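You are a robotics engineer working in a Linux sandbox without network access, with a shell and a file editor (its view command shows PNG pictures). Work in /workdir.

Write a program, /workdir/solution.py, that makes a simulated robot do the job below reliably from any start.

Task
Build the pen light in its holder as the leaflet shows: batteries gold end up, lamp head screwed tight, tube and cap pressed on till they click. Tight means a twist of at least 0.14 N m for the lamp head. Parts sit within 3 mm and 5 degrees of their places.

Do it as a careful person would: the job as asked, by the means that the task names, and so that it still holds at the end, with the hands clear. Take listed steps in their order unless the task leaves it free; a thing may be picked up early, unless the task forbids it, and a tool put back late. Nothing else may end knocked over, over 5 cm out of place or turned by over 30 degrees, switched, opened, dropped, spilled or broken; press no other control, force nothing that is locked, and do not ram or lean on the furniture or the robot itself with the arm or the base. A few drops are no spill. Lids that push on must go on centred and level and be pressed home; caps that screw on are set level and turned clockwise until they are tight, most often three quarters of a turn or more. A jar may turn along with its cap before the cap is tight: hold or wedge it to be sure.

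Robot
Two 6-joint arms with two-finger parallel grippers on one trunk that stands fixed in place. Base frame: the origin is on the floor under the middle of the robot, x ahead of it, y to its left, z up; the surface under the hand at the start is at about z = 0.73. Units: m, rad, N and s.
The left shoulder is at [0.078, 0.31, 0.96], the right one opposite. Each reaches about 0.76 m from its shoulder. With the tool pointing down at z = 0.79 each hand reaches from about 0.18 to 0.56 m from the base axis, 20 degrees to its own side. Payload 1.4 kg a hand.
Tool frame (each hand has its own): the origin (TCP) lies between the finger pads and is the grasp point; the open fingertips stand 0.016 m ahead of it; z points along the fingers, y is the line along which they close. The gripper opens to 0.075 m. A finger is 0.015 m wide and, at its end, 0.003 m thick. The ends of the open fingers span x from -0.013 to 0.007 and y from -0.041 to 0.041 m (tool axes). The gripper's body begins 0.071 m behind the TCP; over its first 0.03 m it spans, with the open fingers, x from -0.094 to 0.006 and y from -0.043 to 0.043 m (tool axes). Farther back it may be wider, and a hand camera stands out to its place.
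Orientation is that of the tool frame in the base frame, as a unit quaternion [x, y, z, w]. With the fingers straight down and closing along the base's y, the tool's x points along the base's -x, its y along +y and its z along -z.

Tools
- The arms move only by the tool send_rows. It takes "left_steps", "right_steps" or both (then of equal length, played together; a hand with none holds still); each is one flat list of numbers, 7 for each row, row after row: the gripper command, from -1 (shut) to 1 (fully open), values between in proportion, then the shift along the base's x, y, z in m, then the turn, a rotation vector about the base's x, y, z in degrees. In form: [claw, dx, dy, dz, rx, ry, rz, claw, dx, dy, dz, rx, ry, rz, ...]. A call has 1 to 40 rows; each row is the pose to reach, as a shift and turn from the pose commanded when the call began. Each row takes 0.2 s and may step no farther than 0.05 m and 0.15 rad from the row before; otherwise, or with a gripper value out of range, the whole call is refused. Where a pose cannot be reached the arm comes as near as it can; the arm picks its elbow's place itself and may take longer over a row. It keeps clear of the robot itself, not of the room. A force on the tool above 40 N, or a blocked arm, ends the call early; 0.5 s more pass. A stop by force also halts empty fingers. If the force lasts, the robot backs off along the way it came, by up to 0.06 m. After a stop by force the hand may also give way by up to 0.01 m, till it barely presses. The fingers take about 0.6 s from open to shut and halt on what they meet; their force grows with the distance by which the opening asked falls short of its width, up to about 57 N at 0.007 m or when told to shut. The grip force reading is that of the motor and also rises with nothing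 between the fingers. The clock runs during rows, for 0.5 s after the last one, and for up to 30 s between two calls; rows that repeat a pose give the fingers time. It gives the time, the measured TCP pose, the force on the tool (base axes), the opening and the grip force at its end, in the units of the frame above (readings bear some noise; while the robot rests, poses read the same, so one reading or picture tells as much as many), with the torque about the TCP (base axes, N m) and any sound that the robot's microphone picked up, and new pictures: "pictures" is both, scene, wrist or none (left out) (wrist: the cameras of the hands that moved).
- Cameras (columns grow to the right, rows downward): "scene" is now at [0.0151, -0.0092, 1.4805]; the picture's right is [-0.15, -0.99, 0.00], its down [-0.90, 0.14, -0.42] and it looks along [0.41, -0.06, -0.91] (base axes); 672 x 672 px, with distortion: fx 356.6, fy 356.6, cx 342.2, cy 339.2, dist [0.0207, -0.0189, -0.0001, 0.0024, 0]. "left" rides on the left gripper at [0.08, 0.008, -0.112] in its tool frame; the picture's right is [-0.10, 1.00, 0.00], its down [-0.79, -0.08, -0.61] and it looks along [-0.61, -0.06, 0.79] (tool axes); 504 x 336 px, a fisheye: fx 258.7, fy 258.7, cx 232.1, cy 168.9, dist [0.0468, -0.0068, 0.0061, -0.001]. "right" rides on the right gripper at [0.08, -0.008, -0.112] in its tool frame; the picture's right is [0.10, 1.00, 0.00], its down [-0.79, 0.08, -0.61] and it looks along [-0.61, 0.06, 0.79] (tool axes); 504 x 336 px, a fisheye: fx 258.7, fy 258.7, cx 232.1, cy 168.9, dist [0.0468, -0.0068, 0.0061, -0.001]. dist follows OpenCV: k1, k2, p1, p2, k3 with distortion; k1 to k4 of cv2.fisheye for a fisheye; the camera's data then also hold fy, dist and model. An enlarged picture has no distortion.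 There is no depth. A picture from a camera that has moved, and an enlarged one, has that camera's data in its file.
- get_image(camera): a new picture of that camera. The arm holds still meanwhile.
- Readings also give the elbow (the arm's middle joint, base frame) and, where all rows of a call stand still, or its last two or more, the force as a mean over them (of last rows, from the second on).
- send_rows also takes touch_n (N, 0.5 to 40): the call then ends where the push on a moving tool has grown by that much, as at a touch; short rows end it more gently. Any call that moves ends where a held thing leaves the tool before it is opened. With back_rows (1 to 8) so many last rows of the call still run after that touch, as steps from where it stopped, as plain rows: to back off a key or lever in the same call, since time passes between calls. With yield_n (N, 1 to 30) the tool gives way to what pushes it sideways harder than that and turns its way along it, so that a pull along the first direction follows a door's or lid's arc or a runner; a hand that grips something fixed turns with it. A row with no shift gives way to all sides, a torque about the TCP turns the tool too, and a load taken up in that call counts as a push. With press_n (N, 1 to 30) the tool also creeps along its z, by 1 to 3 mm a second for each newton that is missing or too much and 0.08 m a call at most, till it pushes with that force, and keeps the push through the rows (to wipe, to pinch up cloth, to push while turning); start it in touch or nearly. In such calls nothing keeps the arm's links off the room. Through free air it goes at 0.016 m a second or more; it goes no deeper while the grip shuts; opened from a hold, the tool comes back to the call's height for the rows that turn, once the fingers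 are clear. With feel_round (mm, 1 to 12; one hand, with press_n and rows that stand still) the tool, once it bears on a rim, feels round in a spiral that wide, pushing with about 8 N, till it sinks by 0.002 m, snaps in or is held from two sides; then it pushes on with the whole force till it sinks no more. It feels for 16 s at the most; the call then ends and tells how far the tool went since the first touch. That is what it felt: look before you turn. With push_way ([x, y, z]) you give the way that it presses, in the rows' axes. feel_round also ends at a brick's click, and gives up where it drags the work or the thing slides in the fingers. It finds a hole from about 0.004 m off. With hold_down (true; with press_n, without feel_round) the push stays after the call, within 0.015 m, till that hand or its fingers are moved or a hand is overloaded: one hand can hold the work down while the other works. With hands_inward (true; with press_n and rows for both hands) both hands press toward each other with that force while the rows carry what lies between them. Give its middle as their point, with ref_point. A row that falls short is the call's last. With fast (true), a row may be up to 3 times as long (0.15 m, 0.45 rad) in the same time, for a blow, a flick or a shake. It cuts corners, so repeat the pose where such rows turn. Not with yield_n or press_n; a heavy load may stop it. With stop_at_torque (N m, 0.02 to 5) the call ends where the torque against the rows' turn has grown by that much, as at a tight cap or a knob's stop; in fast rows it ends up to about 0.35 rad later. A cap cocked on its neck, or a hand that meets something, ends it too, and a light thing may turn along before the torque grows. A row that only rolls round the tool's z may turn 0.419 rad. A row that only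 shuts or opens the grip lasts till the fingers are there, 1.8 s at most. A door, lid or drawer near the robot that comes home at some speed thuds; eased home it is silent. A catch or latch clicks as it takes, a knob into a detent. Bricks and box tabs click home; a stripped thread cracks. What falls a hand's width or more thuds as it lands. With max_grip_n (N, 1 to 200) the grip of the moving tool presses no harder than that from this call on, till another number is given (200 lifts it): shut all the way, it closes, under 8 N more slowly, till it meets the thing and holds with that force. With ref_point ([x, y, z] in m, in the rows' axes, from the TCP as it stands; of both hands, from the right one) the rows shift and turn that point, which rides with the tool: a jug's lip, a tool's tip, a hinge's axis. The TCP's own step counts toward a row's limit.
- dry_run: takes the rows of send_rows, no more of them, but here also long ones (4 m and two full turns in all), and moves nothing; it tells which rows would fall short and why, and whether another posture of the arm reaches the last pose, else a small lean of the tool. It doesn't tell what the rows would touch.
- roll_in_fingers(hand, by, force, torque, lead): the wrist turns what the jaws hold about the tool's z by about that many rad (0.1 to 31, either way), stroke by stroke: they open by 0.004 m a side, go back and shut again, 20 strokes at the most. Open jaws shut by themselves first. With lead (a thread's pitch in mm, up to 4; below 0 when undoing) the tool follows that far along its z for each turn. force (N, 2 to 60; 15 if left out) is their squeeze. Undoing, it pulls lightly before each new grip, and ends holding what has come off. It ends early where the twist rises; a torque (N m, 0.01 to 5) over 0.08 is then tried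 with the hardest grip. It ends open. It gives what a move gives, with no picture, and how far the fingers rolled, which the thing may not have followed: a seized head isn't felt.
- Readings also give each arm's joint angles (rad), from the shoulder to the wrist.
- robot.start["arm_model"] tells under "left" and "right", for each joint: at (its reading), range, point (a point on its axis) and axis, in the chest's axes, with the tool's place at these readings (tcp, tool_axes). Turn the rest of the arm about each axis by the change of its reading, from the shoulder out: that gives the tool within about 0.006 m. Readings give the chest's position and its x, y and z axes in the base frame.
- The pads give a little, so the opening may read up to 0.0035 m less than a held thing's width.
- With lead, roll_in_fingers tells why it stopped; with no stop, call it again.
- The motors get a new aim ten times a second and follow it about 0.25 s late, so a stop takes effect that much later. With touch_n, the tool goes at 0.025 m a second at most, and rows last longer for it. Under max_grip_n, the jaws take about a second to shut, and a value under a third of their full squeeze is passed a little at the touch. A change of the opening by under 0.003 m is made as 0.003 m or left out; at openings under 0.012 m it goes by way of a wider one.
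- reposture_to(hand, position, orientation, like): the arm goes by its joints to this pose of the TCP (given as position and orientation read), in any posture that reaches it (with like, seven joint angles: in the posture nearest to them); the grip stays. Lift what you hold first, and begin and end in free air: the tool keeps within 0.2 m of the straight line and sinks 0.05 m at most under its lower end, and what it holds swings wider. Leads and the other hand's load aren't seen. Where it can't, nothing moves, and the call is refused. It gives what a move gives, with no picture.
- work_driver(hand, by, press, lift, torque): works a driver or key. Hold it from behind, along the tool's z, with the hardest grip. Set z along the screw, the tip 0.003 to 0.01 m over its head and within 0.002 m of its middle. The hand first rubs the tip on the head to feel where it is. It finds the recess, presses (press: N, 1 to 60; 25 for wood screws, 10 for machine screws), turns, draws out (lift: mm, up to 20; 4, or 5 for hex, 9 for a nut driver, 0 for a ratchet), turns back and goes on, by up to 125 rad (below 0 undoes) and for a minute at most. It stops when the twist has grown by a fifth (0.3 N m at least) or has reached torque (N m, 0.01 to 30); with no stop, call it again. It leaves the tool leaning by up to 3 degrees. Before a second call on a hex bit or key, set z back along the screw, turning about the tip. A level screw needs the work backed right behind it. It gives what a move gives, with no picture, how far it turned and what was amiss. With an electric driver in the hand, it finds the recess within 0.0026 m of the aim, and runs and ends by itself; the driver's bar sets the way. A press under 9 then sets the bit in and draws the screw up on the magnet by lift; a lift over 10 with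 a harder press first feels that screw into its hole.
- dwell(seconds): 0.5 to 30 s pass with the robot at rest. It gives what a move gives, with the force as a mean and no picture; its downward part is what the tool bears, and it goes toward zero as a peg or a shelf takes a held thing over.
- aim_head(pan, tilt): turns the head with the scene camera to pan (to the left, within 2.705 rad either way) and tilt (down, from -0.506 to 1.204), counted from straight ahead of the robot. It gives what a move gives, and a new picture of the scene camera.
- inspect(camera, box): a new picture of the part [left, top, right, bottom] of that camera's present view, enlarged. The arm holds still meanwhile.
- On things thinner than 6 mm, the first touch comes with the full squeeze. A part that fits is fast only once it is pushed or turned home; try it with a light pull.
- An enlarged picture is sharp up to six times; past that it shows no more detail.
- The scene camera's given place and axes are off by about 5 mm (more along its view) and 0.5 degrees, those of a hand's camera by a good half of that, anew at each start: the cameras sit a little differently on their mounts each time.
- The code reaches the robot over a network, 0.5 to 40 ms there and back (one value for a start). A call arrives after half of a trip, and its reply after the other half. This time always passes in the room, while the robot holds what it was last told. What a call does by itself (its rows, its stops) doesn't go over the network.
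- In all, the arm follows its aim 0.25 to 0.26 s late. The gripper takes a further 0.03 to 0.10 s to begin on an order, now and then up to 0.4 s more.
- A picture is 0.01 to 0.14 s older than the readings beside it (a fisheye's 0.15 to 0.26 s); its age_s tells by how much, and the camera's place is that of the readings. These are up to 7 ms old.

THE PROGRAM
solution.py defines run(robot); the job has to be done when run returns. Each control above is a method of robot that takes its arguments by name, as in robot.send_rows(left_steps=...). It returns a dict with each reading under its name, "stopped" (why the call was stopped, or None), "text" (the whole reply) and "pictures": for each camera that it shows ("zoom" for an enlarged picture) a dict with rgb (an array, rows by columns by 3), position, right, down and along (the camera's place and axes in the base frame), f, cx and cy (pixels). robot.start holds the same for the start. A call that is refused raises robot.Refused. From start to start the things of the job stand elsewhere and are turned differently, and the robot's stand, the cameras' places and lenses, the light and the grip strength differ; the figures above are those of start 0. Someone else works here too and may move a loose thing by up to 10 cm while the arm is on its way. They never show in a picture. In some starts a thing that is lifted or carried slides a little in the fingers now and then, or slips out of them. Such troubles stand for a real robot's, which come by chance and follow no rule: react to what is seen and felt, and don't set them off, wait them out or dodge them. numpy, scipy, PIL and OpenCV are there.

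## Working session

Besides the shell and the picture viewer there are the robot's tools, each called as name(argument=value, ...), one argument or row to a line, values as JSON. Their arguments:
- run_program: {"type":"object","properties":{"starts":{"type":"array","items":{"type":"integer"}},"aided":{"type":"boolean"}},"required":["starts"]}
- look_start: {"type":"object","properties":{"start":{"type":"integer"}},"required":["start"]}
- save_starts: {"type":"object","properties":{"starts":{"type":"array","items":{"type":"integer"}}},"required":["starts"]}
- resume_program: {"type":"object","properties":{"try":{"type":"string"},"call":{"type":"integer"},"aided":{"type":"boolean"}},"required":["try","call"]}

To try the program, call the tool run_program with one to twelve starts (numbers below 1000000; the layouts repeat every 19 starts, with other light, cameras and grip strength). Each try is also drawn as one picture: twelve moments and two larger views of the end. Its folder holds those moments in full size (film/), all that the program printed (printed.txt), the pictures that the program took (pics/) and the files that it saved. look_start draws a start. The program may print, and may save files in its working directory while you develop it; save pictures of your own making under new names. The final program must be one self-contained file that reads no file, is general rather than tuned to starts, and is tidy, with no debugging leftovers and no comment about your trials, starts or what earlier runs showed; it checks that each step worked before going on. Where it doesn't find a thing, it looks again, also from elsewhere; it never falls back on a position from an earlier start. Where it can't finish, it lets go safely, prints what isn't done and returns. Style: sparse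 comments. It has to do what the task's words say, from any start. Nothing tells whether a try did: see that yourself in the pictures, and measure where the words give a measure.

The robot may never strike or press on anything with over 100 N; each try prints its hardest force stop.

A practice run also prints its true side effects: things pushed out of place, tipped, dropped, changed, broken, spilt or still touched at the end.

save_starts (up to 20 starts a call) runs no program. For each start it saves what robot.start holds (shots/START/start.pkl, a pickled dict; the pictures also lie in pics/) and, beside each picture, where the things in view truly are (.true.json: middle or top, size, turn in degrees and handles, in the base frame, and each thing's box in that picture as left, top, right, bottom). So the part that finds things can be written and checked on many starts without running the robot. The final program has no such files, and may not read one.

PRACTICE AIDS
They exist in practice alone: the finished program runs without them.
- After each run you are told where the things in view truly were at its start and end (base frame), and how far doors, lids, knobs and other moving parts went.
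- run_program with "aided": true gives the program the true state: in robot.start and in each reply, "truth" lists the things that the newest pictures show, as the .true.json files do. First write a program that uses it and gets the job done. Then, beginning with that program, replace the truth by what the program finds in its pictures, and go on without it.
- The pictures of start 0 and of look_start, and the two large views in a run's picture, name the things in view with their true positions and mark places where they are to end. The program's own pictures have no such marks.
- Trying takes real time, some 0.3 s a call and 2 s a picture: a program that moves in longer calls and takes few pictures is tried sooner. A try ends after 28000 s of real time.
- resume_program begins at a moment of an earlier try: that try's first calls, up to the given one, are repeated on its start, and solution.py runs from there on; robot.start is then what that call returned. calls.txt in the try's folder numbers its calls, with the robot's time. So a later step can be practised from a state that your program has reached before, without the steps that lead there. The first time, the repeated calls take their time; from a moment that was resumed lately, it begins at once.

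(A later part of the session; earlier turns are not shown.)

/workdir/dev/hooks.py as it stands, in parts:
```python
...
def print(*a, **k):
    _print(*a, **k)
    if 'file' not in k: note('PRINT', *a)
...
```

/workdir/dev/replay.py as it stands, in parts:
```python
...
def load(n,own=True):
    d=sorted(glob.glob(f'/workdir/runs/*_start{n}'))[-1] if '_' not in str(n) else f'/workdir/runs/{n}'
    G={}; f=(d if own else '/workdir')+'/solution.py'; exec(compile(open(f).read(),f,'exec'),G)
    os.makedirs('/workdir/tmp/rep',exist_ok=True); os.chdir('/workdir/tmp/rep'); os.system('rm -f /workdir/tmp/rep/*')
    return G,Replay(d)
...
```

```bash
cd /workdir && sed -n 1450,1895p solution.py
```

```text
    inward = unit((SHOULDER[arm.side] - T[:3, 3]) * [1, 1, 0])
    return moved(T, np.r_[0, 0, 0, np.radians(degrees) * np.cross(UP, inward)])


class Seat(namedtuple("Seat", "base mouth depth home turn", defaults=[0])):
    """mouth: the part's pose in its base as it starts in; depth: how far the hand sets it in; home: where it ends.

    turn: by up to how many degrees it is turned between tries, as a close fit binds in some places."""

    def approach(self, arm):
        """The motions from where the part is set to where it hovers, upright and leaning."""
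        mouth = self.base.world @ self.mouth
        return raised(np.array([mouth, leaning(arm, mouth, 10)]), 0.025) @ inv(raised(mouth, -self.depth))


class Handler:
    """Takes parts, sets them in and puts them down."""

    def __init__(self, scene):
        self.scene, self.planner = scene, Planner(scene)

    def lookout(self, arm, ahead=0.29, aside=0.385, tilt=45):
        """Joints at which the hand's camera faces the holder; by default, from out of the way."""
        holder = self.scene.loose(HOLDER)
        place = np.array([ahead, np.sign(SHOULDER[arm.side][1]) * aside, 0.99])
        way = (holder.middle if holder else BENCH_MIDDLE) - place
        return joints_for(arm.side, pose(place, tool_axes(np.degrees(np.arctan2(way[1], way[0])), tilt))) - arm.offset

    def travel(self, arm, goal):
        if (goal != arm.q).any():
            stops = self.planner.route(arm, goal)
            arm.sweep(*(q for q, before in zip(stops, [arm.q] + stops) if (q != before).any()))

    def draw_near(self, arm, point, sink=0, turn=0):
        arm.set_jaws(OPEN)
        self.travel(arm, self.planner.vantage(arm, point, sink, turn))

    def draw_back(self, arm):
        if norm(arm.q - self.lookout(arm)) > 0.3:
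            self.lift(arm)
            self.travel(arm, self.lookout(arm))

    def prepare(self):
        """Clears the view, and calibrates each hand's camera on its fingers and each arm on the bench."""
        scene = self.scene
        for arm in scene.arms:
            scene.confirm([arm.camera.view(apply(arm.hand.T, [0, 0, -0.015]), 0.07)], arm.fingers, need=0.3)
            arm.move(self.lookout(arm))
        holder = self.locate(HOLDER)
        for arm in scene.arms:
            scene.confirm([arm.camera.view(holder.middle, 0.2)], list(scene.things))
        return holder

    def locate(self, kind):
        """A loose thing of that kind, looked for from other places too if need be."""
        scene = self.scene
        scene.take_stock()
        for aside, arm in product((0.24, 0.42), scene.arms):
            if not scene.loose(kind):
                self.travel(arm, self.lookout(arm, 0.42, aside, 10))
                scene.search(Survey(arm.camera.view(apply(arm.camera.world, UP), 1)))
                self.travel(arm, self.lookout(arm))
        if not scene.loose(kind):
            raise Setback(f"no {kind.name} is to be seen")
        return scene.loose(kind)

    def reach(self, part, plan):
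        """Brings the open fingers round the part. Gives the pose that the hand was aimed at."""
        scene, arm = self.scene, plan.arm
        grasp = inv(part.world) @ plan.start @ plan.grasp
        arm.snapped = False
        arm.set_jaws(wide_enough(part.kind))
        self.travel(arm, arm.joints(raised(part.world @ grasp, HOVER)))
        landmarks = scene.family(part.parent) if part.kind is BATTERY and part.parent else part.lineage()[:2]
        if not scene.see(arm.camera, landmarks):
            raise Setback(f"the {part.kind.name} is not where it was")
        self.planner.failures.append((arm, part.world @ grasp))
        arm.glide(raised(part.world @ grasp, 0.025))
        arm.glide(arm.over(part.world @ grasp, 0.007))
        if not scene.see(arm.camera, [part]):
            raise Setback(f"the {part.kind.name} is not between the fingers")
        goal, stretched = part.world @ grasp, arm.q[2] < STRETCHED
        for _ in range(3):
            if stretched:
                arm.dip(goal)
            else:
                arm.trim(goal, PAD, 0.0012)
                arm.lower(apply(arm.hand.T, PAD)[2] - apply(goal, PAD)[2], within=0.002)
            miss = apply(arm.hand.T, PAD) - apply(goal, PAD)
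            if miss[2] > -0.004:
                break
        if norm(miss) > 0.006:
            raise Setback(f"the fingers don't get round the {part.kind.name}")
        self.planner.failures.pop()
        return goal

    def return_to(self, part):
        """Brings open fingers round a part that is set in. Gives their arm."""
        plan = self.planner.in_place(part)
        self.reach(part, plan)
        return plan.arm

    def take(self, part, plan):
        scene, arm = self.scene, plan.arm
        goal = self.reach(part, plan)
        arm.set_jaws(0, part.kind.squeeze)
        if not part.kind.radius < arm.width < 2 * part.kind.radius + 0.003:
            raise Setback(f"the fingers missed the {part.kind.name}")
        in_hand = inv(plan.grasp)
        part.T = moved(in_hand, gap(in_hand, inv(arm.hand.T) @ goal @ in_hand) * [1, 0, 1, 0, 1, 0])
        part.parent, arm.held = arm.hand, part
        scene.belief.reset(part, slippage(part))
        arm.glide(raised(arm.hand.T, HOVER))
        self.check_hold(arm)

    def check_hold(self, arm):
        scene, part = self.scene, arm.held
        view = scene.close_up(arm.camera, [part], 0.02)
        for doubt in (0.25, 25):
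            scene.belief.loosen(part, doubt * slippage(part))
            if scene.confirm([view], [part]):
                return
        raise Setback(f"the {part.kind.name} has shifted in the fingers")

    def put_down(self, arm, T):
        part = arm.held
        self.travel(arm, arm.joints(raised(T @ inv(part.T), HOVER)))
        with suppress(Setback):
            self.check_hold(arm)
        goal = T @ inv(part.T)
        arm.glide(arm.over(goal, 0.009))
        arm.trim(goal, PAD, 0.005)
        arm.lower(arm.hand.T[2, 3] - goal[2, 3] - 0.004)
        arm.lower(arm.hand.T[2, 3] - goal[2, 3] + 0.002, force=1.5)
        arm.held = None
        part.attach(None)

    def withdraw(self):
        """Puts down what is still held, lets go, and takes the hands out of the way."""
        for arm in sorted(self.scene.arms, key=lambda arm: bool(arm.held)):
            if arm.held:
                self.lift(arm)
            if arm.held:
                self.put_down(arm, self.planner.berth_for_held(arm))
            if arm.gripping:
                arm.relax()
                arm.set_jaws(arm.width + 0.021)
            self.draw_back(arm)

    @contextmanager
    def attempt(self):
        """Steps that end with the hands empty and out of the way, whether or not they went well."""
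        try:
            yield
            self.withdraw()
        except Setback as setback:
            print(f"Looking again: {setback}.")
            with suppress(Setback):
                self.withdraw()
            self.withdraw()

    def lift(self, arm):
        with suppress(Setback):
            arm.glide(raised(arm.hand.T, HOVER))

    def fetch(self, part, seat):
        """Takes the part in a hold that suits the seat, if need be by way of the table. Gives the plan."""
        scene = self.scene
        for count in range(4):
            goals = raised(seat.base.world @ seat.mouth, -seat.depth) @ SPINS
            carry = self.planner.carrier(part, goals, seat, seat.turn)
            plan, bother = carry(part.world), 3 * (count + 1)
            detour = self.planner.detour(part, carry, plan.cost - bother) if plan.cost > bother + 1 else Plan()
            if not detour.arm:
                break
            self.take(part, detour)
            self.put_down(detour.arm, detour.goal)
            self.withdraw()
            scene.forget(part)
            laid, part, plan = part, self.locate(part.kind), Plan()
            if part.reversible and not laid.reversible:
                part.choose_top(laid.world[:3, 2])
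        if not plan.arm:
            raise Setback(f"the {part.kind.name} can't be reached")
        self.take(part, plan)
        return plan

    def watch(self, arm, base, mouth):
        """Looks at the held part and its base from both hands. Gives the part's pose at the mouth."""
        scene, part = self.scene, arm.held
        views = [each.camera.view(apply(base.world, mouth[:3, 3]), 0.055 + part.kind.height / 2)
                 for each in (arm, arm.other)]
        for doubt, some in [(0, views), (20, views), (0, views[:1]), (0, views[1:])]:
            scene.belief.loosen(part, doubt * slippage(part))
            if scene.confirm(some, [part], base.lineage()[:2]):
                return inv(base.world @ mouth) @ part.world
        raise Setback(f"the {base.kind.name} is not seen under the {part.kind.name}")

    def set_in(self, part, seat):
        """Fetches the part and sets it into its seat. Gives the arm, its fingers still shut, and the part."""
        plan = self.fetch(part, seat)
        self.insert(plan, seat)
        part, plan.arm.held = plan.arm.held, None
        part.attach(seat.base)
        return plan.arm, part

    def insert(self, plan, seat):
        """Lowers the held part into its seat."""
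        arm, part, base = plan.arm, plan.arm.held, seat.base
        centred = pose(seat.mouth[:3, 3], base.world[:3, :3].T @ plan.goal[:3, :3])
        for count, (turn, shift) in enumerate(zip(TRIAL_TURNS, TRIAL_SHIFTS)):
            mouth = moved(centred @ spin(-turn * seat.turn), shift)
            self.travel(arm, arm.joints(arm.over(base.world @ mouth @ inv(part.T), 0.025)))
            if count == 0:
                self.draw_near(arm.other, apply(base.world, mouth[:3, 3]), 0.025 + seat.depth, seat.turn)
            self.line_up(arm, base, mouth)
            depth = self.feed(arm, base, mouth, seat.depth)
            if depth > np.clip(seat.depth - SHORTFALL, ENTERED, 0.01):
                return
            if seat.turn:
                self.peel_off(arm, base, mouth, depth)
            arm.glide(raised(arm.hand.T, 0.012))
        raise Setback(f"the {part.kind.name} doesn't go in")

    def feed(self, arm, base, mouth, wanted):
        """Lowers the held part lightly into the mouth, and then stage by stage. Gives the depth reached."""
        part = arm.held
        for _ in range(2):
            arm.lower((part.world - base.world @ mouth)[2, 3] + 0.006, force=1.5)
            before, depth = 0, self.depth_in(arm, base, mouth)
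            if not ENTERED / 3 < depth < ENTERED:
                break
        while before + ENTERED < depth < wanted - SHORTFALL:
            arm.slide(base.world @ raised(mouth, -min(depth + 0.022, wanted)) @ inv(part.T))
            before, depth = depth, self.depth_in(arm, base, mouth)
        return depth

    def peel_off(self, arm, base, mouth, depth):
        """Tips the held part off the mouth: where it binds, a straight lift would take the pen along."""
        part = arm.held
        for degrees in (10, 6):
            arm.slide(raised(leaning(arm, part.world, degrees), max(depth, 0) + 0.004) @ inv(part.T))
            depth = self.depth_in(arm, base, mouth)
            if depth < -0.002 or part.world[:3, 2] @ base.world[:3, 2] < np.cos(np.radians(4)):
                break

    def line_up(self, arm, base, mouth):
        """Brings the held part just over its pose at the mouth."""
        part = arm.held
        self.scene.belief.loosen(part, slippage(part) / 4)
        for within in np.linspace(0.0004, 0.0008, 7):
            self.watch(arm, base, mouth)
            if arm.trim(base.world @ mouth @ inv(part.T), part.T[:3, 3], within):
                break
        arm.lower((part.world - base.world @ mouth)[2, 3] - 0.003)

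    def depth_in(self, arm, base, mouth):
        """How deep the held part is both felt and seen to be in the mouth; 0 if it is beside it."""
        belief, felt = self.scene.belief, -(inv(base.world @ mouth) @ arm.held.world)[2, 3]
        belief.loosen(arm.hand, SLACK)
        belief.loosen(arm.held, slippage(arm.held) / 4)
        belief.loosen(base.lineage()[-2], IN_HOLDER)
        T = self.watch(arm, base, mouth)
        crossing = T[:3, 3] - T[:3, 2] * T[2, 3] / T[2, 2]
        return min(-T[2, 3], felt + 0.001) * (norm(crossing) < max(0.004, -0.4 * T[2, 3]))


# ---------------------------------------------------------------- the job

STROKE, THREAD_PITCH = 78, 0.002
RUNNING_TORQUE, TIGHT_TORQUE = 0.15, 0.3
CATCH = 0.0014  # how far a catch holds its part up till it clicks
ON_CATCH = 0.1249 + CATCH / 2


def twist(arm, centre, degrees, step, squeeze, limit):
    """Turns clockwise, bearing down lightly. True if the torque has grown by the limit."""
    arm.set_jaws(0, squeeze)
    try:
        angles = np.linspace(0, -degrees, int(degrees / step) + 2)[1:]
        arm.turn(arm.hand.T, centre, angles, force=3, stop_at_torque=limit)
        return arm.reply[arm.side + "_ft_torque"][2] > limit + 0.03
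    except Resistance:
        return True
    finally:
        arm.relax()


def screw(handler, seat, part, arm):
    if arm:
        handler.withdraw()
    axis = seat.base.world @ seat.mouth
    home = raised(axis, -seat.home)
    part.T = raised(seat.mouth, min(part.T[2, 3], -seat.depth))
    handler.scene.belief.reset(part, spread([0.5, 0.5, 2], [1, 1, 0]))
    plan = handler.planner.carrier(part, home @ SPINS, sweep=STROKE)(home)
    if not plan.arm:
        raise Setback(f"there is no room to turn the {part.kind.name}")
    arm, centre = plan.arm, axis[:3, 3]
    start = handler.reach(part, plan._replace(start=part.world @ inv(home) @ plan.goal))
    snug = False
    for _ in range(22):
        if snug and any(twist(arm, centre, degrees, 0.5, 35, TIGHT_TORQUE) for degrees in range(2, 9)):
            return
        snug = not snug and twist(arm, centre, STROKE, 2.5, 20, RUNNING_TORQUE)
        sink = np.clip(part.T[2, 3] + seat.home, 0, THREAD_PITCH * STROKE / 360)
        part.T, start = raised(part.T, -sink), raised(start, -sink)
        arm.set_jaws(wide_enough(part.kind))
        arm.turn(start, centre, np.linspace(np.degrees(gap(start, arm.hand.T)[5]), 3, 22)[1:])
        arm.glide(start)
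    raise Setback(f"the {part.kind.name} doesn't come tight")


def bear_on(seat, part, arm, forces):
    return arm.push(part.world[:3, 3], max(part.T[2, 3] - seat.mouth[2, 3] + seat.home, 0), forces)


def rest(handler, seat, part, arm):
    if arm:
        bear_on(seat, part, arm, [3])


def press(handler, seat, part, arm):
    arm = arm or handler.return_to(part)
    arm.set_jaws(0, 40)
    if not bear_on(seat, part, arm, range(10, 35, 4)):
        raise Setback(f"the {part.kind.name} doesn't click")


def work_in(handler, part, arm):
    """Turns the part and bears down on it, stroke by stroke, till it gives."""
    handler.draw_back(arm.other)
    arm.set_jaws(0, 25)
    start = arm.hand.T[2, 3]
    for force in range(10, 20, 2):
        arm.turn(arm.hand.T, part.middle, np.linspace(0, -8, 6)[1:], force=force)
        if arm.hand.T[2, 3] < start - 0.018:
            break


def push_in(handler, part):
    """Pushes a hollow part down with the fingertips in its mouth."""
    plan = handler.planner.from_above(part)
    handler.reach(part, plan)
    arm = plan.arm
    arm.set_jaws(part.kind.radius, part.kind.squeeze)
    if arm.gripping:
        raise Setback(f"the fingers are not clear of the {part.kind.name}")
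    arm.lower(0.012)
    arm.push(apply(arm.hand.T, PAD), 0.004, [25])
    arm.set_jaws(0)


def let_sink(handler, seat, part, arm):
    """Once let go, the part slides home by itself, unless it binds."""
    depth = seat.mouth[2, 3] - part.T[2, 3]
    if depth < seat.depth - 1.5 * SHORTFALL:
        work_in(handler, part, arm or handler.return_to(part))
    elif not arm and depth < seat.home - 0.002:
        push_in(handler, part)


def install(handler, kind, seat, fasten=None, part=None):
    """Sets a part in and fastens it. After a setback it goes on from what is seen."""
    scene, home = handler.scene, raised(seat.mouth, -seat.home)
    built, fast = set(scene.family(seat.base.lineage()[-1])) - {part}, not fasten
    within = 0.003 if kind.shape.opaque else 0.005  # a clear part's depth is told by its click
    for _ in range(7):
        with handler.attempt():
            arm = None
            if not part or part.T[2, 3] > seat.mouth[2, 3] - ENTERED:
                arm, part = handler.set_in(part or handler.locate(kind), seat)
            if fasten:
                fasten(handler, seat, part, arm)
            fast = True
        handled = [thing for thing in scene.things if thing.kind is kind and thing not in built]
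        for thing in handled:
            scene.forget(thing.lineage()[-1] if thing.loose else thing)
        laid_down = handled and all(thing.loose for thing in handled)
        ways = [thing.T[2, 3] - home[2, 3] for thing in handled if thing.parent is seat.base]
        part = None if laid_down else scene.seated(kind, seat.base, home, max([seat.home - seat.depth, *ways]))
        if part and fast and norm(gap(home, part.T)[:3]) < within and part.T[2, 2] > np.cos(np.radians(5)):
            part.T = home
            scene.belief.reset(part, spread(0.3, [0.4, 0.4, 0]))
            return part
    raise Setback(f"the {kind.name} could not be fitted")


def cap_height(handler, cap):
    """How high the cap stands over the lamp head, whose edges are plainer than the tube's."""
    scene, (_, _, head, grip, _) = handler.scene, cap.lineage()
    for arm in scene.arms:
        handler.draw_near(arm, cap.middle)
    scene.belief.loosen(cap, spread(1.5, [1, 1, 0]))
    seen = all(scene.see(arm.camera, [head, grip], [cap]) for arm in scene.arms)
    scene.belief.loosen(cap, spread(0.5, 0))
    seen &= scene.confirm([scene.close_up(arm.camera, [part], 0.01) for arm in scene.arms for part in (head, cap)],
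                          [head], [cap])
    handler.withdraw()
    if not seen:
        raise Setback(f"the {cap.kind.name} is not seen well")
    return (inv(head.world) @ cap.world)[2, 3]


def fit_tube(handler, seat):
    """The tube's ends look alike, but only one has the catch for the cap: laid on that one, it stands higher."""
    scene, tube, enough = handler.scene, None, ON_CATCH
    for _ in range(6):
        tube = install(handler, TUBE, seat, part=tube)
        cap = install(handler, CAP, Seat(tube, TUBE_TOP, 0.011, 0.011), rest)
        on_tube, height = cap.T, None
        with handler.attempt():
            height = cap_height(handler, cap)
            handler.take(cap, handler.planner.in_place(cap))
        scene.forget(cap)
        if height is None or scene.seated(CAP, tube, on_tube):
            continue
        if height > enough:
            return install(handler, TUBE, seat, press, tube)
        enough = min(enough, height + CATCH / 2)
        tube.choose_top(-UP)
        scene.take_stock()
    raise Setback(f"neither end of the {TUBE.name} takes the {CAP.name}")


def run(robot):
    handler = Handler(Scene(robot))
    to_do = [BATTERY] * len(CHAMBERS) + [HEAD, TUBE, LINER, CAP]

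    def done(part):
        to_do.remove(part.kind)
        return part

    try:
        grip = handler.scene.family(handler.prepare())[1]
        for chamber in CHAMBERS:
            done(install(handler, BATTERY, Seat(grip, chamber, 0.019, 0.04)))
        head = done(install(handler, HEAD, Seat(grip, pose(), 0.006, 0.012), screw))
        tube = done(fit_tube(handler, Seat(head, pose(0.0315 * UP), 0.007, 0.0075)))
        done(install(handler, LINER, Seat(tube, TUBE_TOP, 0.07, 0.104, turn=22), let_sink))
        done(install(handler, CAP, Seat(tube, TUBE_TOP, 0.011, 0.012), press))
        print("The pen light is built.")
    except Setback as setback:
        with suppress(Setback):
            handler.withdraw()
        print(f"Stopped: {setback}. Not fitted: {', '.join(kind.name for kind in to_do)}.")
```

run_program(
  starts=[210,211,212,213,214,215,216,217,218,219],
  aided=false,
)

```text
start 210: the program ran to its end; ended at 1875 s after 905 calls; force stops 0; side effects: none; picture: runs/116_start210/film.png
truly, at the start (base frame, m): slim battery middle [0.383, 0.116, 0.757], turned -73.0 degrees; slim battery middle [0.394, 0.077, 0.757], turned -73.0 degrees; slim battery middle [0.406, 0.039, 0.757], turned -73.0 degrees; pink liner middle [0.563, -0.323, 0.78], turned 175.0 degrees; lamp head middle [0.523, 0.13, 0.748], turned -32.0 degrees; clear tube middle [0.548, -0.12, 0.747], turned -70.0 degrees; end cap middle [0.399, -0.115, 0.739], turned -66.0 degrees; battery block middle [0.394, 0.077, 0.739], turned -73.0 degrees; pen light grip middle [0.535, 0.0, 0.777], turned -90.0 degrees; blue liner middle [0.49, -0.23, 0.79], turned -90.0 degrees; small parcel middle [0.575, -0.48, 0.76], turned 7.0 degrees; peg block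 middle [0.535, -0.23, 0.744], turned -90.0 degrees
truly, at the end (base frame, m): slim battery middle [0.543, 0.002, 0.803], turned -109.0 degrees; slim battery middle [0.53, 0.006, 0.803], turned -121.0 degrees; slim battery middle [0.531, -0.006, 0.803], turned -68.0 degrees; pink liner middle [0.535, 0.001, 0.89], turned -156.0 degrees; lamp head middle [0.535, 0.0, 0.827], turned -28.0 degrees; clear tube middle [0.535, 0.0, 0.889], turned -156.0 degrees; end cap middle [0.535, 0.0, 0.942], turned -43.0 degrees; blue liner middle [0.49, -0.23, 0.79], turned -90.0 degrees; small parcel middle [0.555, 0.47, 0.76], turned -6.0 degrees; small parcel middle [0.575, -0.48, 0.76], turned 7.0 degrees; peg block middle [0.535, -0.23, 0.744], turned -90.0 degrees; battery block middle [0.397, 0.078, 0.739], turned -73.0 degrees
Looking again: the lamp head is not where it was.
The pen light is built.

start 211: the program ran to its end; ended at 1669 s after 789 calls; force stops 0; side effects: none; picture: runs/116_start211/film.png
truly, at the start (base frame, m): slim battery middle [0.459, 0.2, 0.757], turned -81.0 degrees; slim battery middle [0.466, 0.16, 0.757], turned -81.0 degrees; slim battery middle [0.472, 0.121, 0.757], turned -81.0 degrees; pink liner middle [0.642, -0.197, 0.78], turned 102.0 degrees; lamp head middle [0.639, 0.11, 0.748], turned 146.0 degrees; clear tube middle [0.551, 0.131, 0.747], turned 11.0 degrees; end cap middle [0.363, 0.077, 0.739], turned 20.0 degrees; battery block middle [0.466, 0.16, 0.739], turned -81.0 degrees; pen light grip middle [0.535, 0.0, 0.777], turned -90.0 degrees; blue liner middle [0.49, -0.23, 0.79], turned -90.0 degrees; small parcel middle [0.555, 0.47, 0.76], turned -6.0 degrees; peg block middle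 [0.535, -0.23, 0.744], turned -90.0 degrees
truly, at the end (base frame, m): slim battery middle [0.544, -0.001, 0.803], turned -108.0 degrees; slim battery middle [0.53, 0.006, 0.803], turned -102.0 degrees; pink liner middle [0.534, 0.0, 0.89], turned 146.0 degrees; lamp head middle [0.535, 0.0, 0.827], turned 139.0 degrees; clear tube middle [0.535, 0.0, 0.889], turned -154.0 degrees; end cap middle [0.535, 0.0, 0.942], turned -14.0 degrees; blue liner middle [0.49, -0.23, 0.79], turned -90.0 degrees; small parcel middle [0.555, 0.47, 0.76], turned -6.0 degrees; battery block middle [0.467, 0.159, 0.739], turned -83.0 degrees; small parcel middle [0.575, -0.48, 0.76], turned 7.0 degrees; peg block middle [0.535, -0.23, 0.744], turned -90.0 degrees
The pen light is built.

start 212: the program ran to its end; ended at 1898 s after 893 calls; force stops 0; side effects: none; picture: runs/116_start212/film.png
truly, at the start (base frame, m): slim battery middle [0.572, 0.236, 0.757], turned -89.0 degrees; slim battery middle [0.573, 0.196, 0.757], turned -89.0 degrees; slim battery middle [0.573, 0.156, 0.757], turned -89.0 degrees; pink liner middle [0.479, -0.014, 0.78], turned -27.0 degrees; lamp head middle [0.503, 0.329, 0.748], turned 38.0 degrees; clear tube middle [0.657, 0.064, 0.747], turned -73.0 degrees; end cap middle [0.474, 0.166, 0.739], turned -147.0 degrees; blue liner middle [0.54, -0.23, 0.79], turned -90.0 degrees; battery block middle [0.573, 0.196, 0.739], turned -89.0 degrees; small parcel middle [0.625, -0.48, 0.76], turned 7.0 degrees; peg block middle [0.585, -0.23, 0.744], turned -90.0 degrees; small parcel middle [0.605, 0.47, 0.76], turned -6.0 degrees; pen light grip middle [0.585, 0.0, 0.777], turned -90.0 degrees
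truly, at the end (base frame, m): slim battery middle [0.593, -0.001, 0.803], turned -117.0 degrees; slim battery middle [0.58, 0.006, 0.803], turned -101.0 degrees; slim battery middle [0.581, -0.007, 0.803], turned -107.0 degrees; pink liner middle [0.586, -0.001, 0.89], turned -16.0 degrees; lamp head middle [0.585, 0.0, 0.827], turned 3.0 degrees; clear tube middle [0.585, 0.0, 0.889], turned -103.0 degrees; end cap middle [0.585, 0.0, 0.942], turned 30.0 degrees; blue liner middle [0.54, -0.23, 0.79], turned -90.0 degrees; small parcel middle [0.605, 0.47, 0.76], turned -6.0 degrees; battery block middle [0.571, 0.196, 0.739], turned -90.0 degrees; small parcel middle [0.625, -0.48, 0.76], turned 7.0 degrees; peg block middle [0.585, -0.23, 0.744], turned -90.0 degrees
Looking again: the end cap slipped out of the fingers.
The pen light is built.

start 213: the program ran to its end; ended at 1372 s after 654 calls; force stops 0; side effects: none; picture: runs/116_start213/film.png
truly, at the start (base frame, m): slim battery middle [0.523, 0.167, 0.757], turned -111.0 degrees; slim battery middle [0.508, 0.129, 0.757], turned -111.0 degrees; slim battery middle [0.494, 0.092, 0.757], turned -111.0 degrees; pink liner middle [0.463, -0.112, 0.78], turned 161.0 degrees; lamp head middle [0.35, 0.032, 0.748], turned -29.0 degrees; clear tube middle [0.654, -0.235, 0.747], turned -174.0 degrees; end cap middle [0.365, -0.198, 0.739], turned -150.0 degrees; blue liner middle [0.49, -0.28, 0.79], turned -90.0 degrees; pen light grip middle [0.535, -0.05, 0.777], turned -90.0 degrees; peg block middle [0.535, -0.28, 0.744], turned -90.0 degrees; small parcel middle [0.555, 0.42, 0.76], turned -6.0 degrees; battery block middle [0.508, 0.129, 0.739], turned -111.0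 degrees
truly, at the end (base frame, m): slim battery middle [0.532, -0.058, 0.803], turned -121.0 degrees; slim battery middle [0.53, -0.044, 0.803], turned -73.0 degrees; slim battery middle [0.542, -0.05, 0.803], turned -89.0 degrees; pink liner middle [0.536, -0.049, 0.89], turned 153.0 degrees; lamp head middle [0.535, -0.05, 0.827], turned -25.0 degrees; clear tube middle [0.535, -0.05, 0.889], turned 158.0 degrees; end cap middle [0.535, -0.05, 0.942], turned -113.0 degrees; blue liner middle [0.49, -0.28, 0.79], turned -90.0 degrees; small parcel middle [0.555, 0.42, 0.76], turned -6.0 degrees; peg block middle [0.535, -0.28, 0.744], turned -90.0 degrees; small parcel middle [0.575, -0.53, 0.76], turned 7.0 degrees; battery block middle [0.509, 0.129, 0.739], turned -111.0 degrees
The pen light is built.

start 214: the program ran to its end; ended at 1562 s after 709 calls; force stops 0; side effects: none; picture: runs/116_start214/film.png
truly, at the start (base frame, m): slim battery middle [0.558, 0.211, 0.757], turned -98.0 degrees; slim battery middle [0.552, 0.171, 0.757], turned -98.0 degrees; slim battery middle [0.547, 0.132, 0.757], turned -98.0 degrees; pink liner middle [0.506, -0.054, 0.78], turned 3.0 degrees; lamp head middle [0.534, 0.05, 0.748], turned 77.0 degrees; clear tube middle [0.617, -0.145, 0.747], turned 94.0 degrees; end cap middle [0.469, -0.107, 0.739], turned 176.0 degrees; battery block middle [0.552, 0.171, 0.739], turned -98.0 degrees; blue liner middle [0.54, -0.28, 0.79], turned -90.0 degrees; pen light grip middle [0.585, -0.05, 0.777], turned -90.0 degrees; peg block middle [0.585, -0.28, 0.744], turned -90.0 degrees; small parcel middle [0.605, 0.42, 0.76], turned -6.0 degrees
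truly, at the end (base frame, m): slim battery middle [0.58, -0.043, 0.803], turned -124.0 degrees; slim battery middle [0.58, -0.057, 0.803], turned -113.0 degrees; slim battery middle [0.593, -0.051, 0.803], turned -132.0 degrees; pink liner middle [0.586, -0.05, 0.89], turned 15.0 degrees; lamp head middle [0.585, -0.05, 0.827], turned 64.0 degrees; clear tube middle [0.585, -0.05, 0.889], turned -79.0 degrees; end cap middle [0.585, -0.05, 0.942], turned -178.0 degrees; blue liner middle [0.54, -0.28, 0.79], turned -90.0 degrees; small parcel middle [0.605, 0.42, 0.76], turned -6.0 degrees; peg block middle [0.585, -0.28, 0.744], turned -90.0 degrees; battery block middle [0.552, 0.17, 0.739], turned -97.0 degrees; small parcel middle [0.625, -0.53, 0.76], turned 7.0 degrees
Looking again: the clear tube is not where it was.
The pen light is built.

start 215: the program ran to its end; ended at 1758 s after 820 calls; force stops 0; side effects: none; picture: runs/116_start215/film.png
truly, at the start (base frame, m): slim battery middle [0.445, 0.035, 0.757], turned -106.0 degrees; slim battery middle [0.433, -0.004, 0.757], turned -106.0 degrees; slim battery middle [0.422, -0.042, 0.757], turned -106.0 degrees; pink liner middle [0.637, -0.171, 0.78], turned -16.0 degrees; lamp head middle [0.532, 0.059, 0.748], turned 177.0 degrees; clear tube middle [0.33, -0.217, 0.747], turned -133.0 degrees; end cap middle [0.479, -0.166, 0.739], turned -155.0 degrees; blue liner middle [0.49, -0.33, 0.79], turned -90.0 degrees; battery block middle [0.433, -0.004, 0.739], turned -106.0 degrees; pen light grip middle [0.535, -0.1, 0.777], turned -90.0 degrees; peg block middle [0.535, -0.33, 0.744], turned -90.0 degrees; small parcel middle [0.555, 0.37, 0.76], turned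 -6.0 degrees
truly, at the end (base frame, m): slim battery middle [0.531, -0.092, 0.803], turned -123.0 degrees; slim battery middle [0.544, -0.1, 0.803], turned -85.0 degrees; pink liner middle [0.535, -0.101, 0.89], turned 12.0 degrees; lamp head middle [0.535, -0.1, 0.827], turned 165.0 degrees; clear tube middle [0.535, -0.1, 0.889], turned 99.0 degrees; end cap middle [0.535, -0.1, 0.942], turned 180.0 degrees; blue liner middle [0.49, -0.33, 0.79], turned -90.0 degrees; peg block middle [0.535, -0.33, 0.744], turned -90.0 degrees; small parcel middle [0.555, 0.37, 0.76], turned -6.0 degrees; small parcel middle [0.575, -0.58, 0.76], turned 7.0 degrees; pen light grip middle [0.535, -0.1, 0.777], turned -90.0 degrees
The pen light is built.

start 216: the program ran to its end; ended at 1361 s after 630 calls; force stops 0; side effects: none; picture: runs/116_start216/film.png
truly, at the start (base frame, m): slim battery middle [0.47, 0.151, 0.757], turned -71.0 degrees; slim battery middle [0.483, 0.113, 0.757], turned -71.0 degrees; slim battery middle [0.495, 0.075, 0.757], turned -71.0 degrees; pink liner middle [0.656, -0.353, 0.78], turned -45.0 degrees; lamp head middle [0.518, -0.232, 0.748], turned 158.0 degrees; clear tube middle [0.41, -0.223, 0.747], turned -66.0 degrees; end cap middle [0.583, 0.03, 0.739], turned -114.0 degrees; battery block middle [0.483, 0.113, 0.739], turned -71.0 degrees; blue liner middle [0.49, -0.33, 0.79], turned -90.0 degrees; peg block middle [0.535, -0.33, 0.744], turned -90.0 degrees; small parcel middle [0.575, -0.58, 0.76], turned 7.0 degrees; pen light grip middle [0.535, -0.1, 0.777], turned -90.0 degrees; small parcel middle [0.555, 0.37, 0.76], turned -6.0 degrees
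truly, at the end (base frame, m): slim battery middle [0.543, -0.099, 0.803], turned -82.0 degrees; slim battery middle [0.532, -0.094, 0.803], turned -76.0 degrees; slim battery middle [0.532, -0.107, 0.803], turned -84.0 degrees; pink liner middle [0.535, -0.099, 0.89], turned -33.0 degrees; lamp head middle [0.535, -0.1, 0.827], turned 169.0 degrees; clear tube middle [0.535, -0.1, 0.889], turned -148.0 degrees; end cap middle [0.535, -0.1, 0.942], turned -134.0 degrees; blue liner middle [0.49, -0.33, 0.79], turned -90.0 degrees; small parcel middle [0.555, 0.37, 0.76], turned -6.0 degrees; peg block middle [0.535, -0.33, 0.744], turned -90.0 degrees; battery block middle [0.483, 0.112, 0.739], turned -72.0 degrees; small parcel middle [0.575, -0.58, 0.76], turned 7.0 degrees; pen light grip middle [0.535, -0.1, 0.777], turned -90.0 degrees
The pen light is built.

start 217: the program ran to its end; ended at 1860 s after 853 calls; force stops 0; side effects: none; picture: runs/116_start217/film.png
truly, at the start (base frame, m): slim battery middle [0.399, 0.156, 0.757], turned -52.0 degrees; slim battery middle [0.423, 0.125, 0.757], turned -52.0 degrees; slim battery middle [0.448, 0.093, 0.757], turned -52.0 degrees; pink liner middle [0.685, -0.092, 0.78], turned 57.0 degrees; lamp head middle [0.623, -0.203, 0.748], turned 30.0 degrees; clear tube middle [0.483, -0.172, 0.747], turned 175.0 degrees; end cap middle [0.413, -0.019, 0.739], turned 171.0 degrees; battery block middle [0.423, 0.125, 0.739], turned -52.0 degrees; pen light grip middle [0.535, -0.05, 0.777], turned -90.0 degrees; blue liner middle [0.49, -0.28, 0.79], turned -90.0 degrees; small parcel middle [0.575, -0.53, 0.76], turned 7.0 degrees; peg block middle [0.535, -0.28, 0.744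], turned -90.0 degrees; small parcel middle [0.555, 0.42, 0.76], turned -6.0 degrees
truly, at the end (base frame, m): slim battery middle [0.544, -0.05, 0.803], turned -67.0 degrees; slim battery middle [0.529, -0.044, 0.803], turned -101.0 degrees; slim battery middle [0.531, -0.057, 0.803], turned -61.0 degrees; pink liner middle [0.536, -0.051, 0.89], turned 63.0 degrees; lamp head middle [0.535, -0.05, 0.827], turned 54.0 degrees; clear tube middle [0.535, -0.05, 0.889], turned 38.0 degrees; end cap middle [0.535, -0.05, 0.942], turned 76.0 degrees; blue liner middle [0.49, -0.28, 0.79], turned -90.0 degrees; small parcel middle [0.555, 0.42, 0.76], turned -6.0 degrees; peg block middle [0.535, -0.28, 0.744], turned -90.0 degrees; battery block middle [0.422, 0.123, 0.739], turned -52.0 degrees; small parcel middle [0.575, -0.53, 0.76], turned 7.0 degrees
Looking again: the end cap slipped out of the fingers.
Looking again: the left arm: out of reach.
The pen light is built.

start 218: the program ran to its end; ended at 1424 s after 647 calls; force stops 0; side effects: none; picture: runs/116_start218/film.png
truly, at the start (base frame, m): slim battery middle [0.553, 0.285, 0.757], turned -82.0 degrees; slim battery middle [0.559, 0.245, 0.757], turned -82.0 degrees; slim battery middle [0.564, 0.205, 0.757], turned -82.0 degrees; pink liner middle [0.574, -0.061, 0.78], turned -4.0 degrees; lamp head middle [0.503, 0.137, 0.748], turned -97.0 degrees; clear tube middle [0.649, -0.049, 0.747], turned -157.0 degrees; end cap middle [0.55, -0.305, 0.739], turned 17.0 degrees; blue liner middle [0.49, -0.18, 0.79], turned -90.0 degrees; pen light grip middle [0.535, 0.05, 0.777], turned -90.0 degrees; peg block middle [0.535, -0.18, 0.744], turned -90.0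 degrees; small parcel middle [0.555, 0.52, 0.76], turned -6.0 degrees
truly, at the end (base frame, m): pink liner middle [0.536, 0.049, 0.89], turned 11.0 degrees; lamp head middle [0.535, 0.05, 0.827], turned -104.0 degrees; clear tube middle [0.535, 0.05, 0.889], turned 66.0 degrees; end cap middle [0.535, 0.05, 0.942], turned 57.0 degrees; blue liner middle [0.49, -0.18, 0.79], turned -90.0 degrees; small parcel middle [0.575, -0.43, 0.76], turned 7.0 degrees; small parcel middle [0.555, 0.52, 0.76], turned -6.0 degrees; battery block middle [0.558, 0.244, 0.739], turned -82.0 degrees; peg block middle [0.535, -0.18, 0.744], turned -90.0 degrees
Looking again: a pose is out of reach.
The pen light is built.

start 219: the program ran to its end; ended at 1398 s after 651 calls; force stops 0; side effects: none; picture: runs/116_start219/film.png
truly, at the start (base frame, m): slim battery middle [0.476, 0.083, 0.757], turned -124.0 degrees; slim battery middle [0.453, 0.05, 0.757], turned -124.0 degrees; slim battery middle [0.431, 0.017, 0.757], turned -124.0 degrees; pink liner middle [0.465, -0.112, 0.78], turned 31.0 degrees; lamp head middle [0.687, 0.029, 0.748], turned 9.0 degrees; clear tube middle [0.655, -0.085, 0.747], turned 23.0 degrees; end cap middle [0.463, -0.254, 0.739], turned 160.0 degrees; pen light grip middle [0.535, -0.15, 0.777], turned -90.0 degrees; blue liner middle [0.49, -0.38, 0.79], turned -90.0 degrees; peg block middle [0.535, -0.38, 0.744], turned -90.0 degrees; battery block middle [0.453, 0.05, 0.739], turned -124.0 degrees; small parcel middle [0.555, 0.32, 0.76], turned -6.0 degrees
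truly, at the end (base frame, m): slim battery middle [0.531, -0.157, 0.803], turned -153.0 degrees; slim battery middle [0.531, -0.142, 0.803], turned -131.0 degrees; slim battery middle [0.542, -0.15, 0.803], turned -145.0 degrees; pink liner middle [0.535, -0.151, 0.89], turned 64.0 degrees; lamp head middle [0.535, -0.15, 0.827], turned -7.0 degrees; clear tube middle [0.535, -0.15, 0.889], turned -175.0 degrees; end cap middle [0.535, -0.15, 0.942], turned -118.0 degrees; blue liner middle [0.49, -0.38, 0.79], turned -90.0 degrees; peg block middle [0.535, -0.38, 0.744], turned -90.0 degrees; small parcel middle [0.555, 0.32, 0.76], turned -6.0 degrees; pen light grip middle [0.535, -0.15, 0.777], turned -90.0 degrees; small parcel middle [0.575, -0.63, 0.76], turned 7.0 degrees
Looking again: the end cap is not where it was.
The pen light is built.
```

```bash
cd /workdir && cat dev/an19.py; ls runs/116_start218 | head; ls runs/116_start218/film; ls runs/116_start218/pics | wc -l; head -c 1500 runs/116_start218/calls.txt
```

```text
import pickle,sys,glob
for d in sorted(sum([glob.glob(f'runs/{r}_*') for r in sys.argv[1:]],[])):
    f=open(d+'/replies.pkl','rb'); pickle.load(f); out=[]
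    while True:
        try: n,k,r=pickle.load(f)
        except EOFError: break
        if 'stop_at_torque' in k:
            side='left' if 'left_steps' in k else 'right'
            s=r['stopped'] or ''
            out.append(f"{'T' if k['stop_at_torque']>.2 else ''}{r[side+'_ft_torque'][2]:.2f}{'!' if 'torque' in s else 'B' if s else ''}")
    print(d[5:], ' '.join(out))
calls.txt
film
film.png
pics
printed.txt
solution.py
00_0s.png
01_38s.png
02_95s.png
03_141s.png
04_223s.png
05_311s.png
06_482s.png
07_677s.png
08_854s.png
09_1000s.png
10_1234s.png
11_1424s.png
364
1 1.2 s aim_head
2 1.2 s inspect
3 5.5 s send_rows
4 5.5 s inspect
5 10.7 s send_rows
6 10.7 s inspect
7 10.9 s inspect
8 11.6 s inspect
9 12.4 s inspect
10 13.3 s inspect
11 14.2 s inspect
12 14.9 s inspect
13 15.7 s inspect
14 16.5 s inspect
15 17.5 s inspect
16 19.1 s send_rows
17 24.1 s send_rows
18 24.1 s inspect
19 26.0 s send_rows
20 27.7 s send_rows
21 27.7 s inspect
22 31.9 s send_rows
23 33.7 s send_rows
24 35.4 s send_rows
25 37.7 s send_rows
26 40.2 s send_rows
27 40.3 s inspect
28 44.4 s send_rows
29 45.5 s send_rows
30 51.3 s send_rows
31 51.3 s inspect
32 51.3 s inspect
33 54.3 s send_rows
34 58.4 s send_rows
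35 58.5 s inspect
36 58.5 s inspect
37 63.2 s send_rows
38 63.3 s inspect
39 63.3 s inspect
40 67.9 s send_rows
41 67.9 s inspect
42 67.9 s inspect
43 70.1 s send_rows
44 71.8 s send_rows
45 73.5 s send_rows
46 75.3 s send_rows
47 77.0 s send_rows
48 78.7 s send_rows
49 80.4 s send_rows
50 80.5 s inspect
51 80.5 s inspect
52 83.4 s send_rows
53 83.4 s inspect
54 83.5 s inspect
55 85.0 s send_rows
56 86.3 s send_rows
57 88.6 s send_rows
58 94.6 s send_rows
59 95.7 s send_rows
60 98.2 s send_rows
61 103.4 s send_rows
62 103.4 s inspect
63 103.7 s inspect
64 103.8 s inspect
65 105.4 s send_rows
66 110.0 s send_rows
67 110.0 s inspect
68 111.9 s send_rows
69 113.6 s send_rows
70 113.6 s inspect
71 115.4 s send_rows
72 117.8 s send_rows
73 120.3 s send_rows
74 120.3 s inspect
75 124.4 s send_rows
76 125.5 s send_rows
77 130.9 s send_rows
78 130.9 s inspect
79 1
```

View /workdir/runs/116_start218/film.png

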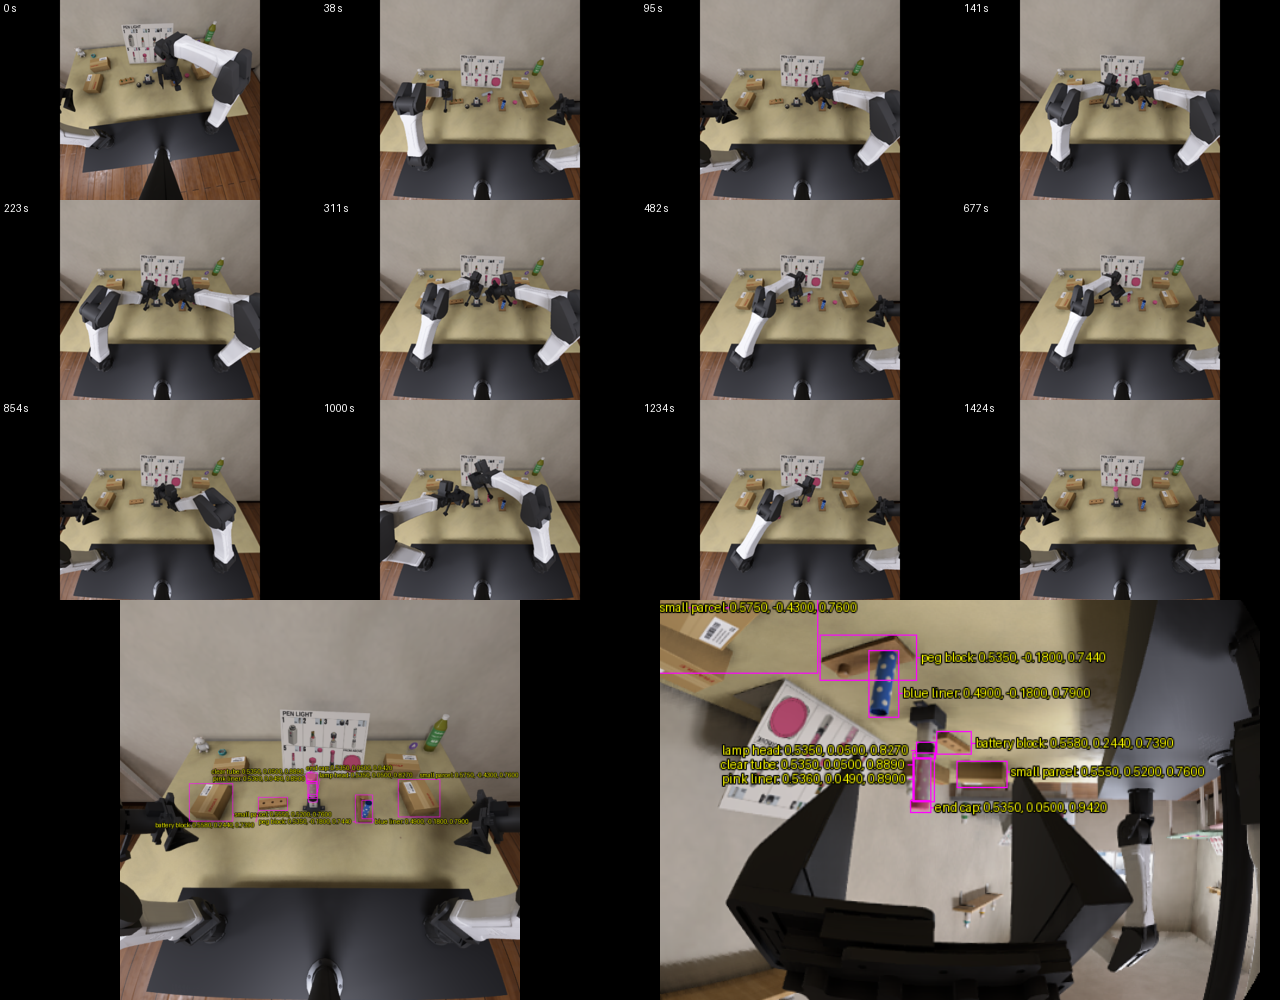

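```bash
cd /workdir && ls runs/116_start218/pics | head -8; cat runs/116_start218/pics/$(ls runs/116_start218/pics | grep json | sed -n 20p) | head -c 800; echo; grep -vE "s (send_rows|inspect)$" runs/116_start218/calls.txt | head -30; for s in 212 217; do echo == $s; cat runs/116_start$s/printed.txt; grep -vE "s (send_rows|inspect)$" runs/116_start$s/calls.txt; done
```

```text
000_left.json
000_left.png
000_right.json
000_right.png
000_scene.json
000_scene.png
001_scene.json
001_scene.png
{"position": [0.4298, 0.1108, 0.9258], "right": [0.4826, 0.8746, 0.0473], "down": [0.215, -0.1708, 0.9615], "along": [0.849, -0.4538, -0.2705], "f": 450.1, "cx": 280.0, "cy": 370.8, "age_s": 0.213}
1 1.2 s aim_head
290 676.6 s reposture_to
291 677.3 s reposture_to
== 212
Looking again: the end cap slipped out of the fingers.
The pen light is built.
1 1.2 s aim_head
319 750.0 s reposture_to
320 750.7 s reposture_to
805 1703.4 s reposture_to
806 1704.1 s reposture_to
== 217
Looking again: the end cap slipped out of the fingers.
Looking again: the left arm: out of reach.
The pen light is built.
1 1.1 s aim_head
631 1382.0 s reposture_to
632 1382.7 s reposture_to
785 1723.7 s reposture_to
786 1724.5 s reposture_to
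```

```bash
cd /workdir && cat > dev/an40.py <<'E'
import glob,json,sys,cv2,numpy as np
tiles=[]
for d in sorted(glob.glob(f'runs/{sys.argv[1]}_*')):
    c=[]
    for j in sorted(glob.glob(d+'/pics/*.json')):
        m=json.load(open(j))
        if m['position'][2]>1.4 and m['f']>1900: c.append((j,m['f']))
    print(d,[(j.split('/')[-1][:3],round(f)) for j,f in c[:6]])
    im=cv2.imread(c[2][0][:-4]+'png'); h,w=im.shape[:2]
    im=cv2.resize(im[h//2-150:h//2+110,w//2-130:w//2+130],(300,300))
    cv2.putText(im,d[-3:],(5,25),0,0.8,(0,0,255),2); tiles.append(im)
while len(tiles)%5: tiles.append(tiles[0]*0)
cv2.imwrite('tmp/b.png',np.vstack([np.hstack(tiles[i:i+5]) for i in range(0,len(tiles),5)]))
E
python3 dev/an40.py 116
```

```text
runs/116_start210 [('008', 2006), ('009', 1909), ('012', 1910), ('013', 1942), ('080', 2154), ('135', 2154)]
runs/116_start211 [('008', 2036), ('009', 1912), ('011', 2042), ('012', 1952), ('068', 2044), ('124', 2044)]
runs/116_start212 []Traceback (most recent call last):
  File "/workdir/dev/an40.py", line 9, in <module>
    im=cv2.imread(c[2][0][:-4]+'png'); h,w=im.shape[:2]
                  ~^^^
IndexError: list index out of range
```

```bash
cd /workdir && cat > dev/an40.py <<'E'
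import glob,json,sys,cv2,numpy as np
tiles=[]
for d in sorted(glob.glob(f'runs/{sys.argv[1]}_*')):
    c=[]
    for j in sorted(glob.glob(d+'/pics/*.json')):
        m=json.load(open(j))
        if m['position'][2]>1.4 and 'zoom' in j: c.append((j,m['f']))
    print(d,[(j.split('/')[-1][:3],round(f)) for j,f in c[:22]])
E
python3 dev/an40.py 116
```

```text
runs/116_start210 [('007', 539), ('008', 2006), ('009', 1909), ('011', 1777), ('012', 1910), ('013', 1942), ('014', 1794), ('018', 540), ('080', 2154), ('081', 540), ('082', 1781), ('135', 2154), ('136', 540), ('137', 1780), ('189', 2152), ('190', 540), ('197', 540), ('198', 1997), ('387', 2154), ('388', 540), ('416', 540), ('417', 1841)]
runs/116_start211 [('007', 539), ('008', 2036), ('009', 1912), ('010', 1875), ('011', 2042), ('012', 1952), ('013', 1752), ('017', 540), ('068', 2044), ('069', 540), ('070', 1878), ('124', 2044), ('125', 541), ('126', 1879), ('127', 2003), ('182', 2044), ('183', 541), ('378', 2042), ('379', 541), ('429', 1930), ('430', 541), ('478', 1879)]
runs/116_start212 [('007', 539), ('008', 1780), ('009', 1875), ('010', 1875), ('011', 1875), ('012', 1875), ('013', 1862), ('017', 536), ('083', 1875), ('084', 536), ('085', 1875), ('140', 1875), ('141', 536), ('142', 1873), ('201', 1875), ('202', 536), ('392', 1875), ('393', 536), ('424', 536), ('425', 1798), ('478', 1875), ('479', 536)]
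runs/116_start213 [('007', 539), ('008', 1769), ('009', 1895), ('010', 1894), ('011', 1701), ('012', 1948), ('013', 1778), ('017', 538), ('073', 1945), ('074', 539), ('075', 1892), ('125', 1945), ('126', 539), ('127', 1894), ('175', 1945), ('176', 538), ('360', 1945), ('361', 538), ('396', 538), ('397', 1766), ('445', 1931), ('446', 538)]
runs/116_start214 [('007', 539), ('008', 1814), ('009', 1978), ('010', 1983), ('011', 1911), ('012', 2038), ('013', 1866), ('017', 542), ('079', 2117), ('080', 542), ('081', 1984), ('138', 2117), ('139', 542), ('140', 1983), ('197', 2117), ('198', 542), ('383', 2117), ('384', 542), ('394', 542), ('395', 1953), ('469', 2012), ('470', 542)]
runs/116_start215 [('007', 539), ('008', 1896), ('009', 1896), ('011', 1804), ('012', 1894), ('013', 1761), ('014', 1884), ('017', 538), ('086', 1894), ('087', 538), ('088', 1805), ('144', 1894), ('145', 538), ('146', 1805), ('205', 1894), ('206', 538), ('366', 1894), ('367', 538), ('415', 1896), ('416', 538), ('463', 1882), ('510', 1882)]
runs/116_start216 [('007', 539), ('008', 2016), ('009', 1904), ('011', 1864), ('012', 1934), ('013', 1824), ('014', 1961), ('018', 538), ('089', 2011), ('090', 538), ('091', 1864), ('140', 2011), ('141', 538), ('142', 1864), ('196', 2011), ('197', 538), ('401', 2011), ('402', 538), ('450', 1921), ('451', 538), ('502', 1862), ('557', 1873)]
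runs/116_start217 [('007', 538), ('008', 2017), ('009', 1912), ('011', 1832), ('012', 2017), ('013', 1898), ('014', 1805), ('018', 547), ('082', 2015), ('083', 547), ('084', 1837), ('140', 2015), ('141', 547), ('142', 1836), ('191', 2015), ('192', 547), ('353', 2017), ('354', 547), ('391', 547), ('392', 1810), ('440', 1950), ('441', 547)]
runs/116_start218 [('007', 539), ('008', 1896), ('009', 1892), ('010', 1945), ('011', 1867), ('012', 1948), ('013', 1949), ('017', 535), ('076', 1945), ('077', 535), ('078', 1945), ('130', 1945), ('131', 535), ('132', 1946), ('176', 1945), ('177', 535), ('355', 1945), ('356', 535), ('369', 535), ('370', 1946), ('402', 536), ('403', 1735)]
runs/116_start219 [('007', 539), ('008', 1769), ('009', 1919), ('010', 1820), ('011', 2021), ('012', 2021), ('013', 1900), ('017', 538), ('071', 2019), ('072', 538), ('073', 1823), ('137', 2019), ('138', 538), ('139', 1819), ('186', 2019), ('187', 538), ('363', 2021), ('364', 538), ('396', 538), ('397', 1738), ('473', 1940), ('474', 538)]
```

```bash
cd /workdir && python3 - <<'E'
import cv2,numpy as np
n={210:189,211:182,212:201,213:175,214:197,215:205,216:196,217:191,218:176,219:186}
tiles=[]
for s,k in n.items():
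    im=cv2.imread(f'runs/116_start{s}/pics/{k:03d}_zoom.png'); h,w=im.shape[:2]
    im=cv2.resize(im[h//2-170:h//2+70,w//2-120:w//2+120],(300,300))
    cv2.putText(im,str(s),(5,25),0,0.8,(0,0,255),2); tiles.append(im)
cv2.imwrite('tmp/batteries_116.png',np.vstack([np.hstack(tiles[i:i+5]) for i in (0,5)]))
E
```

```text
(no output)
```

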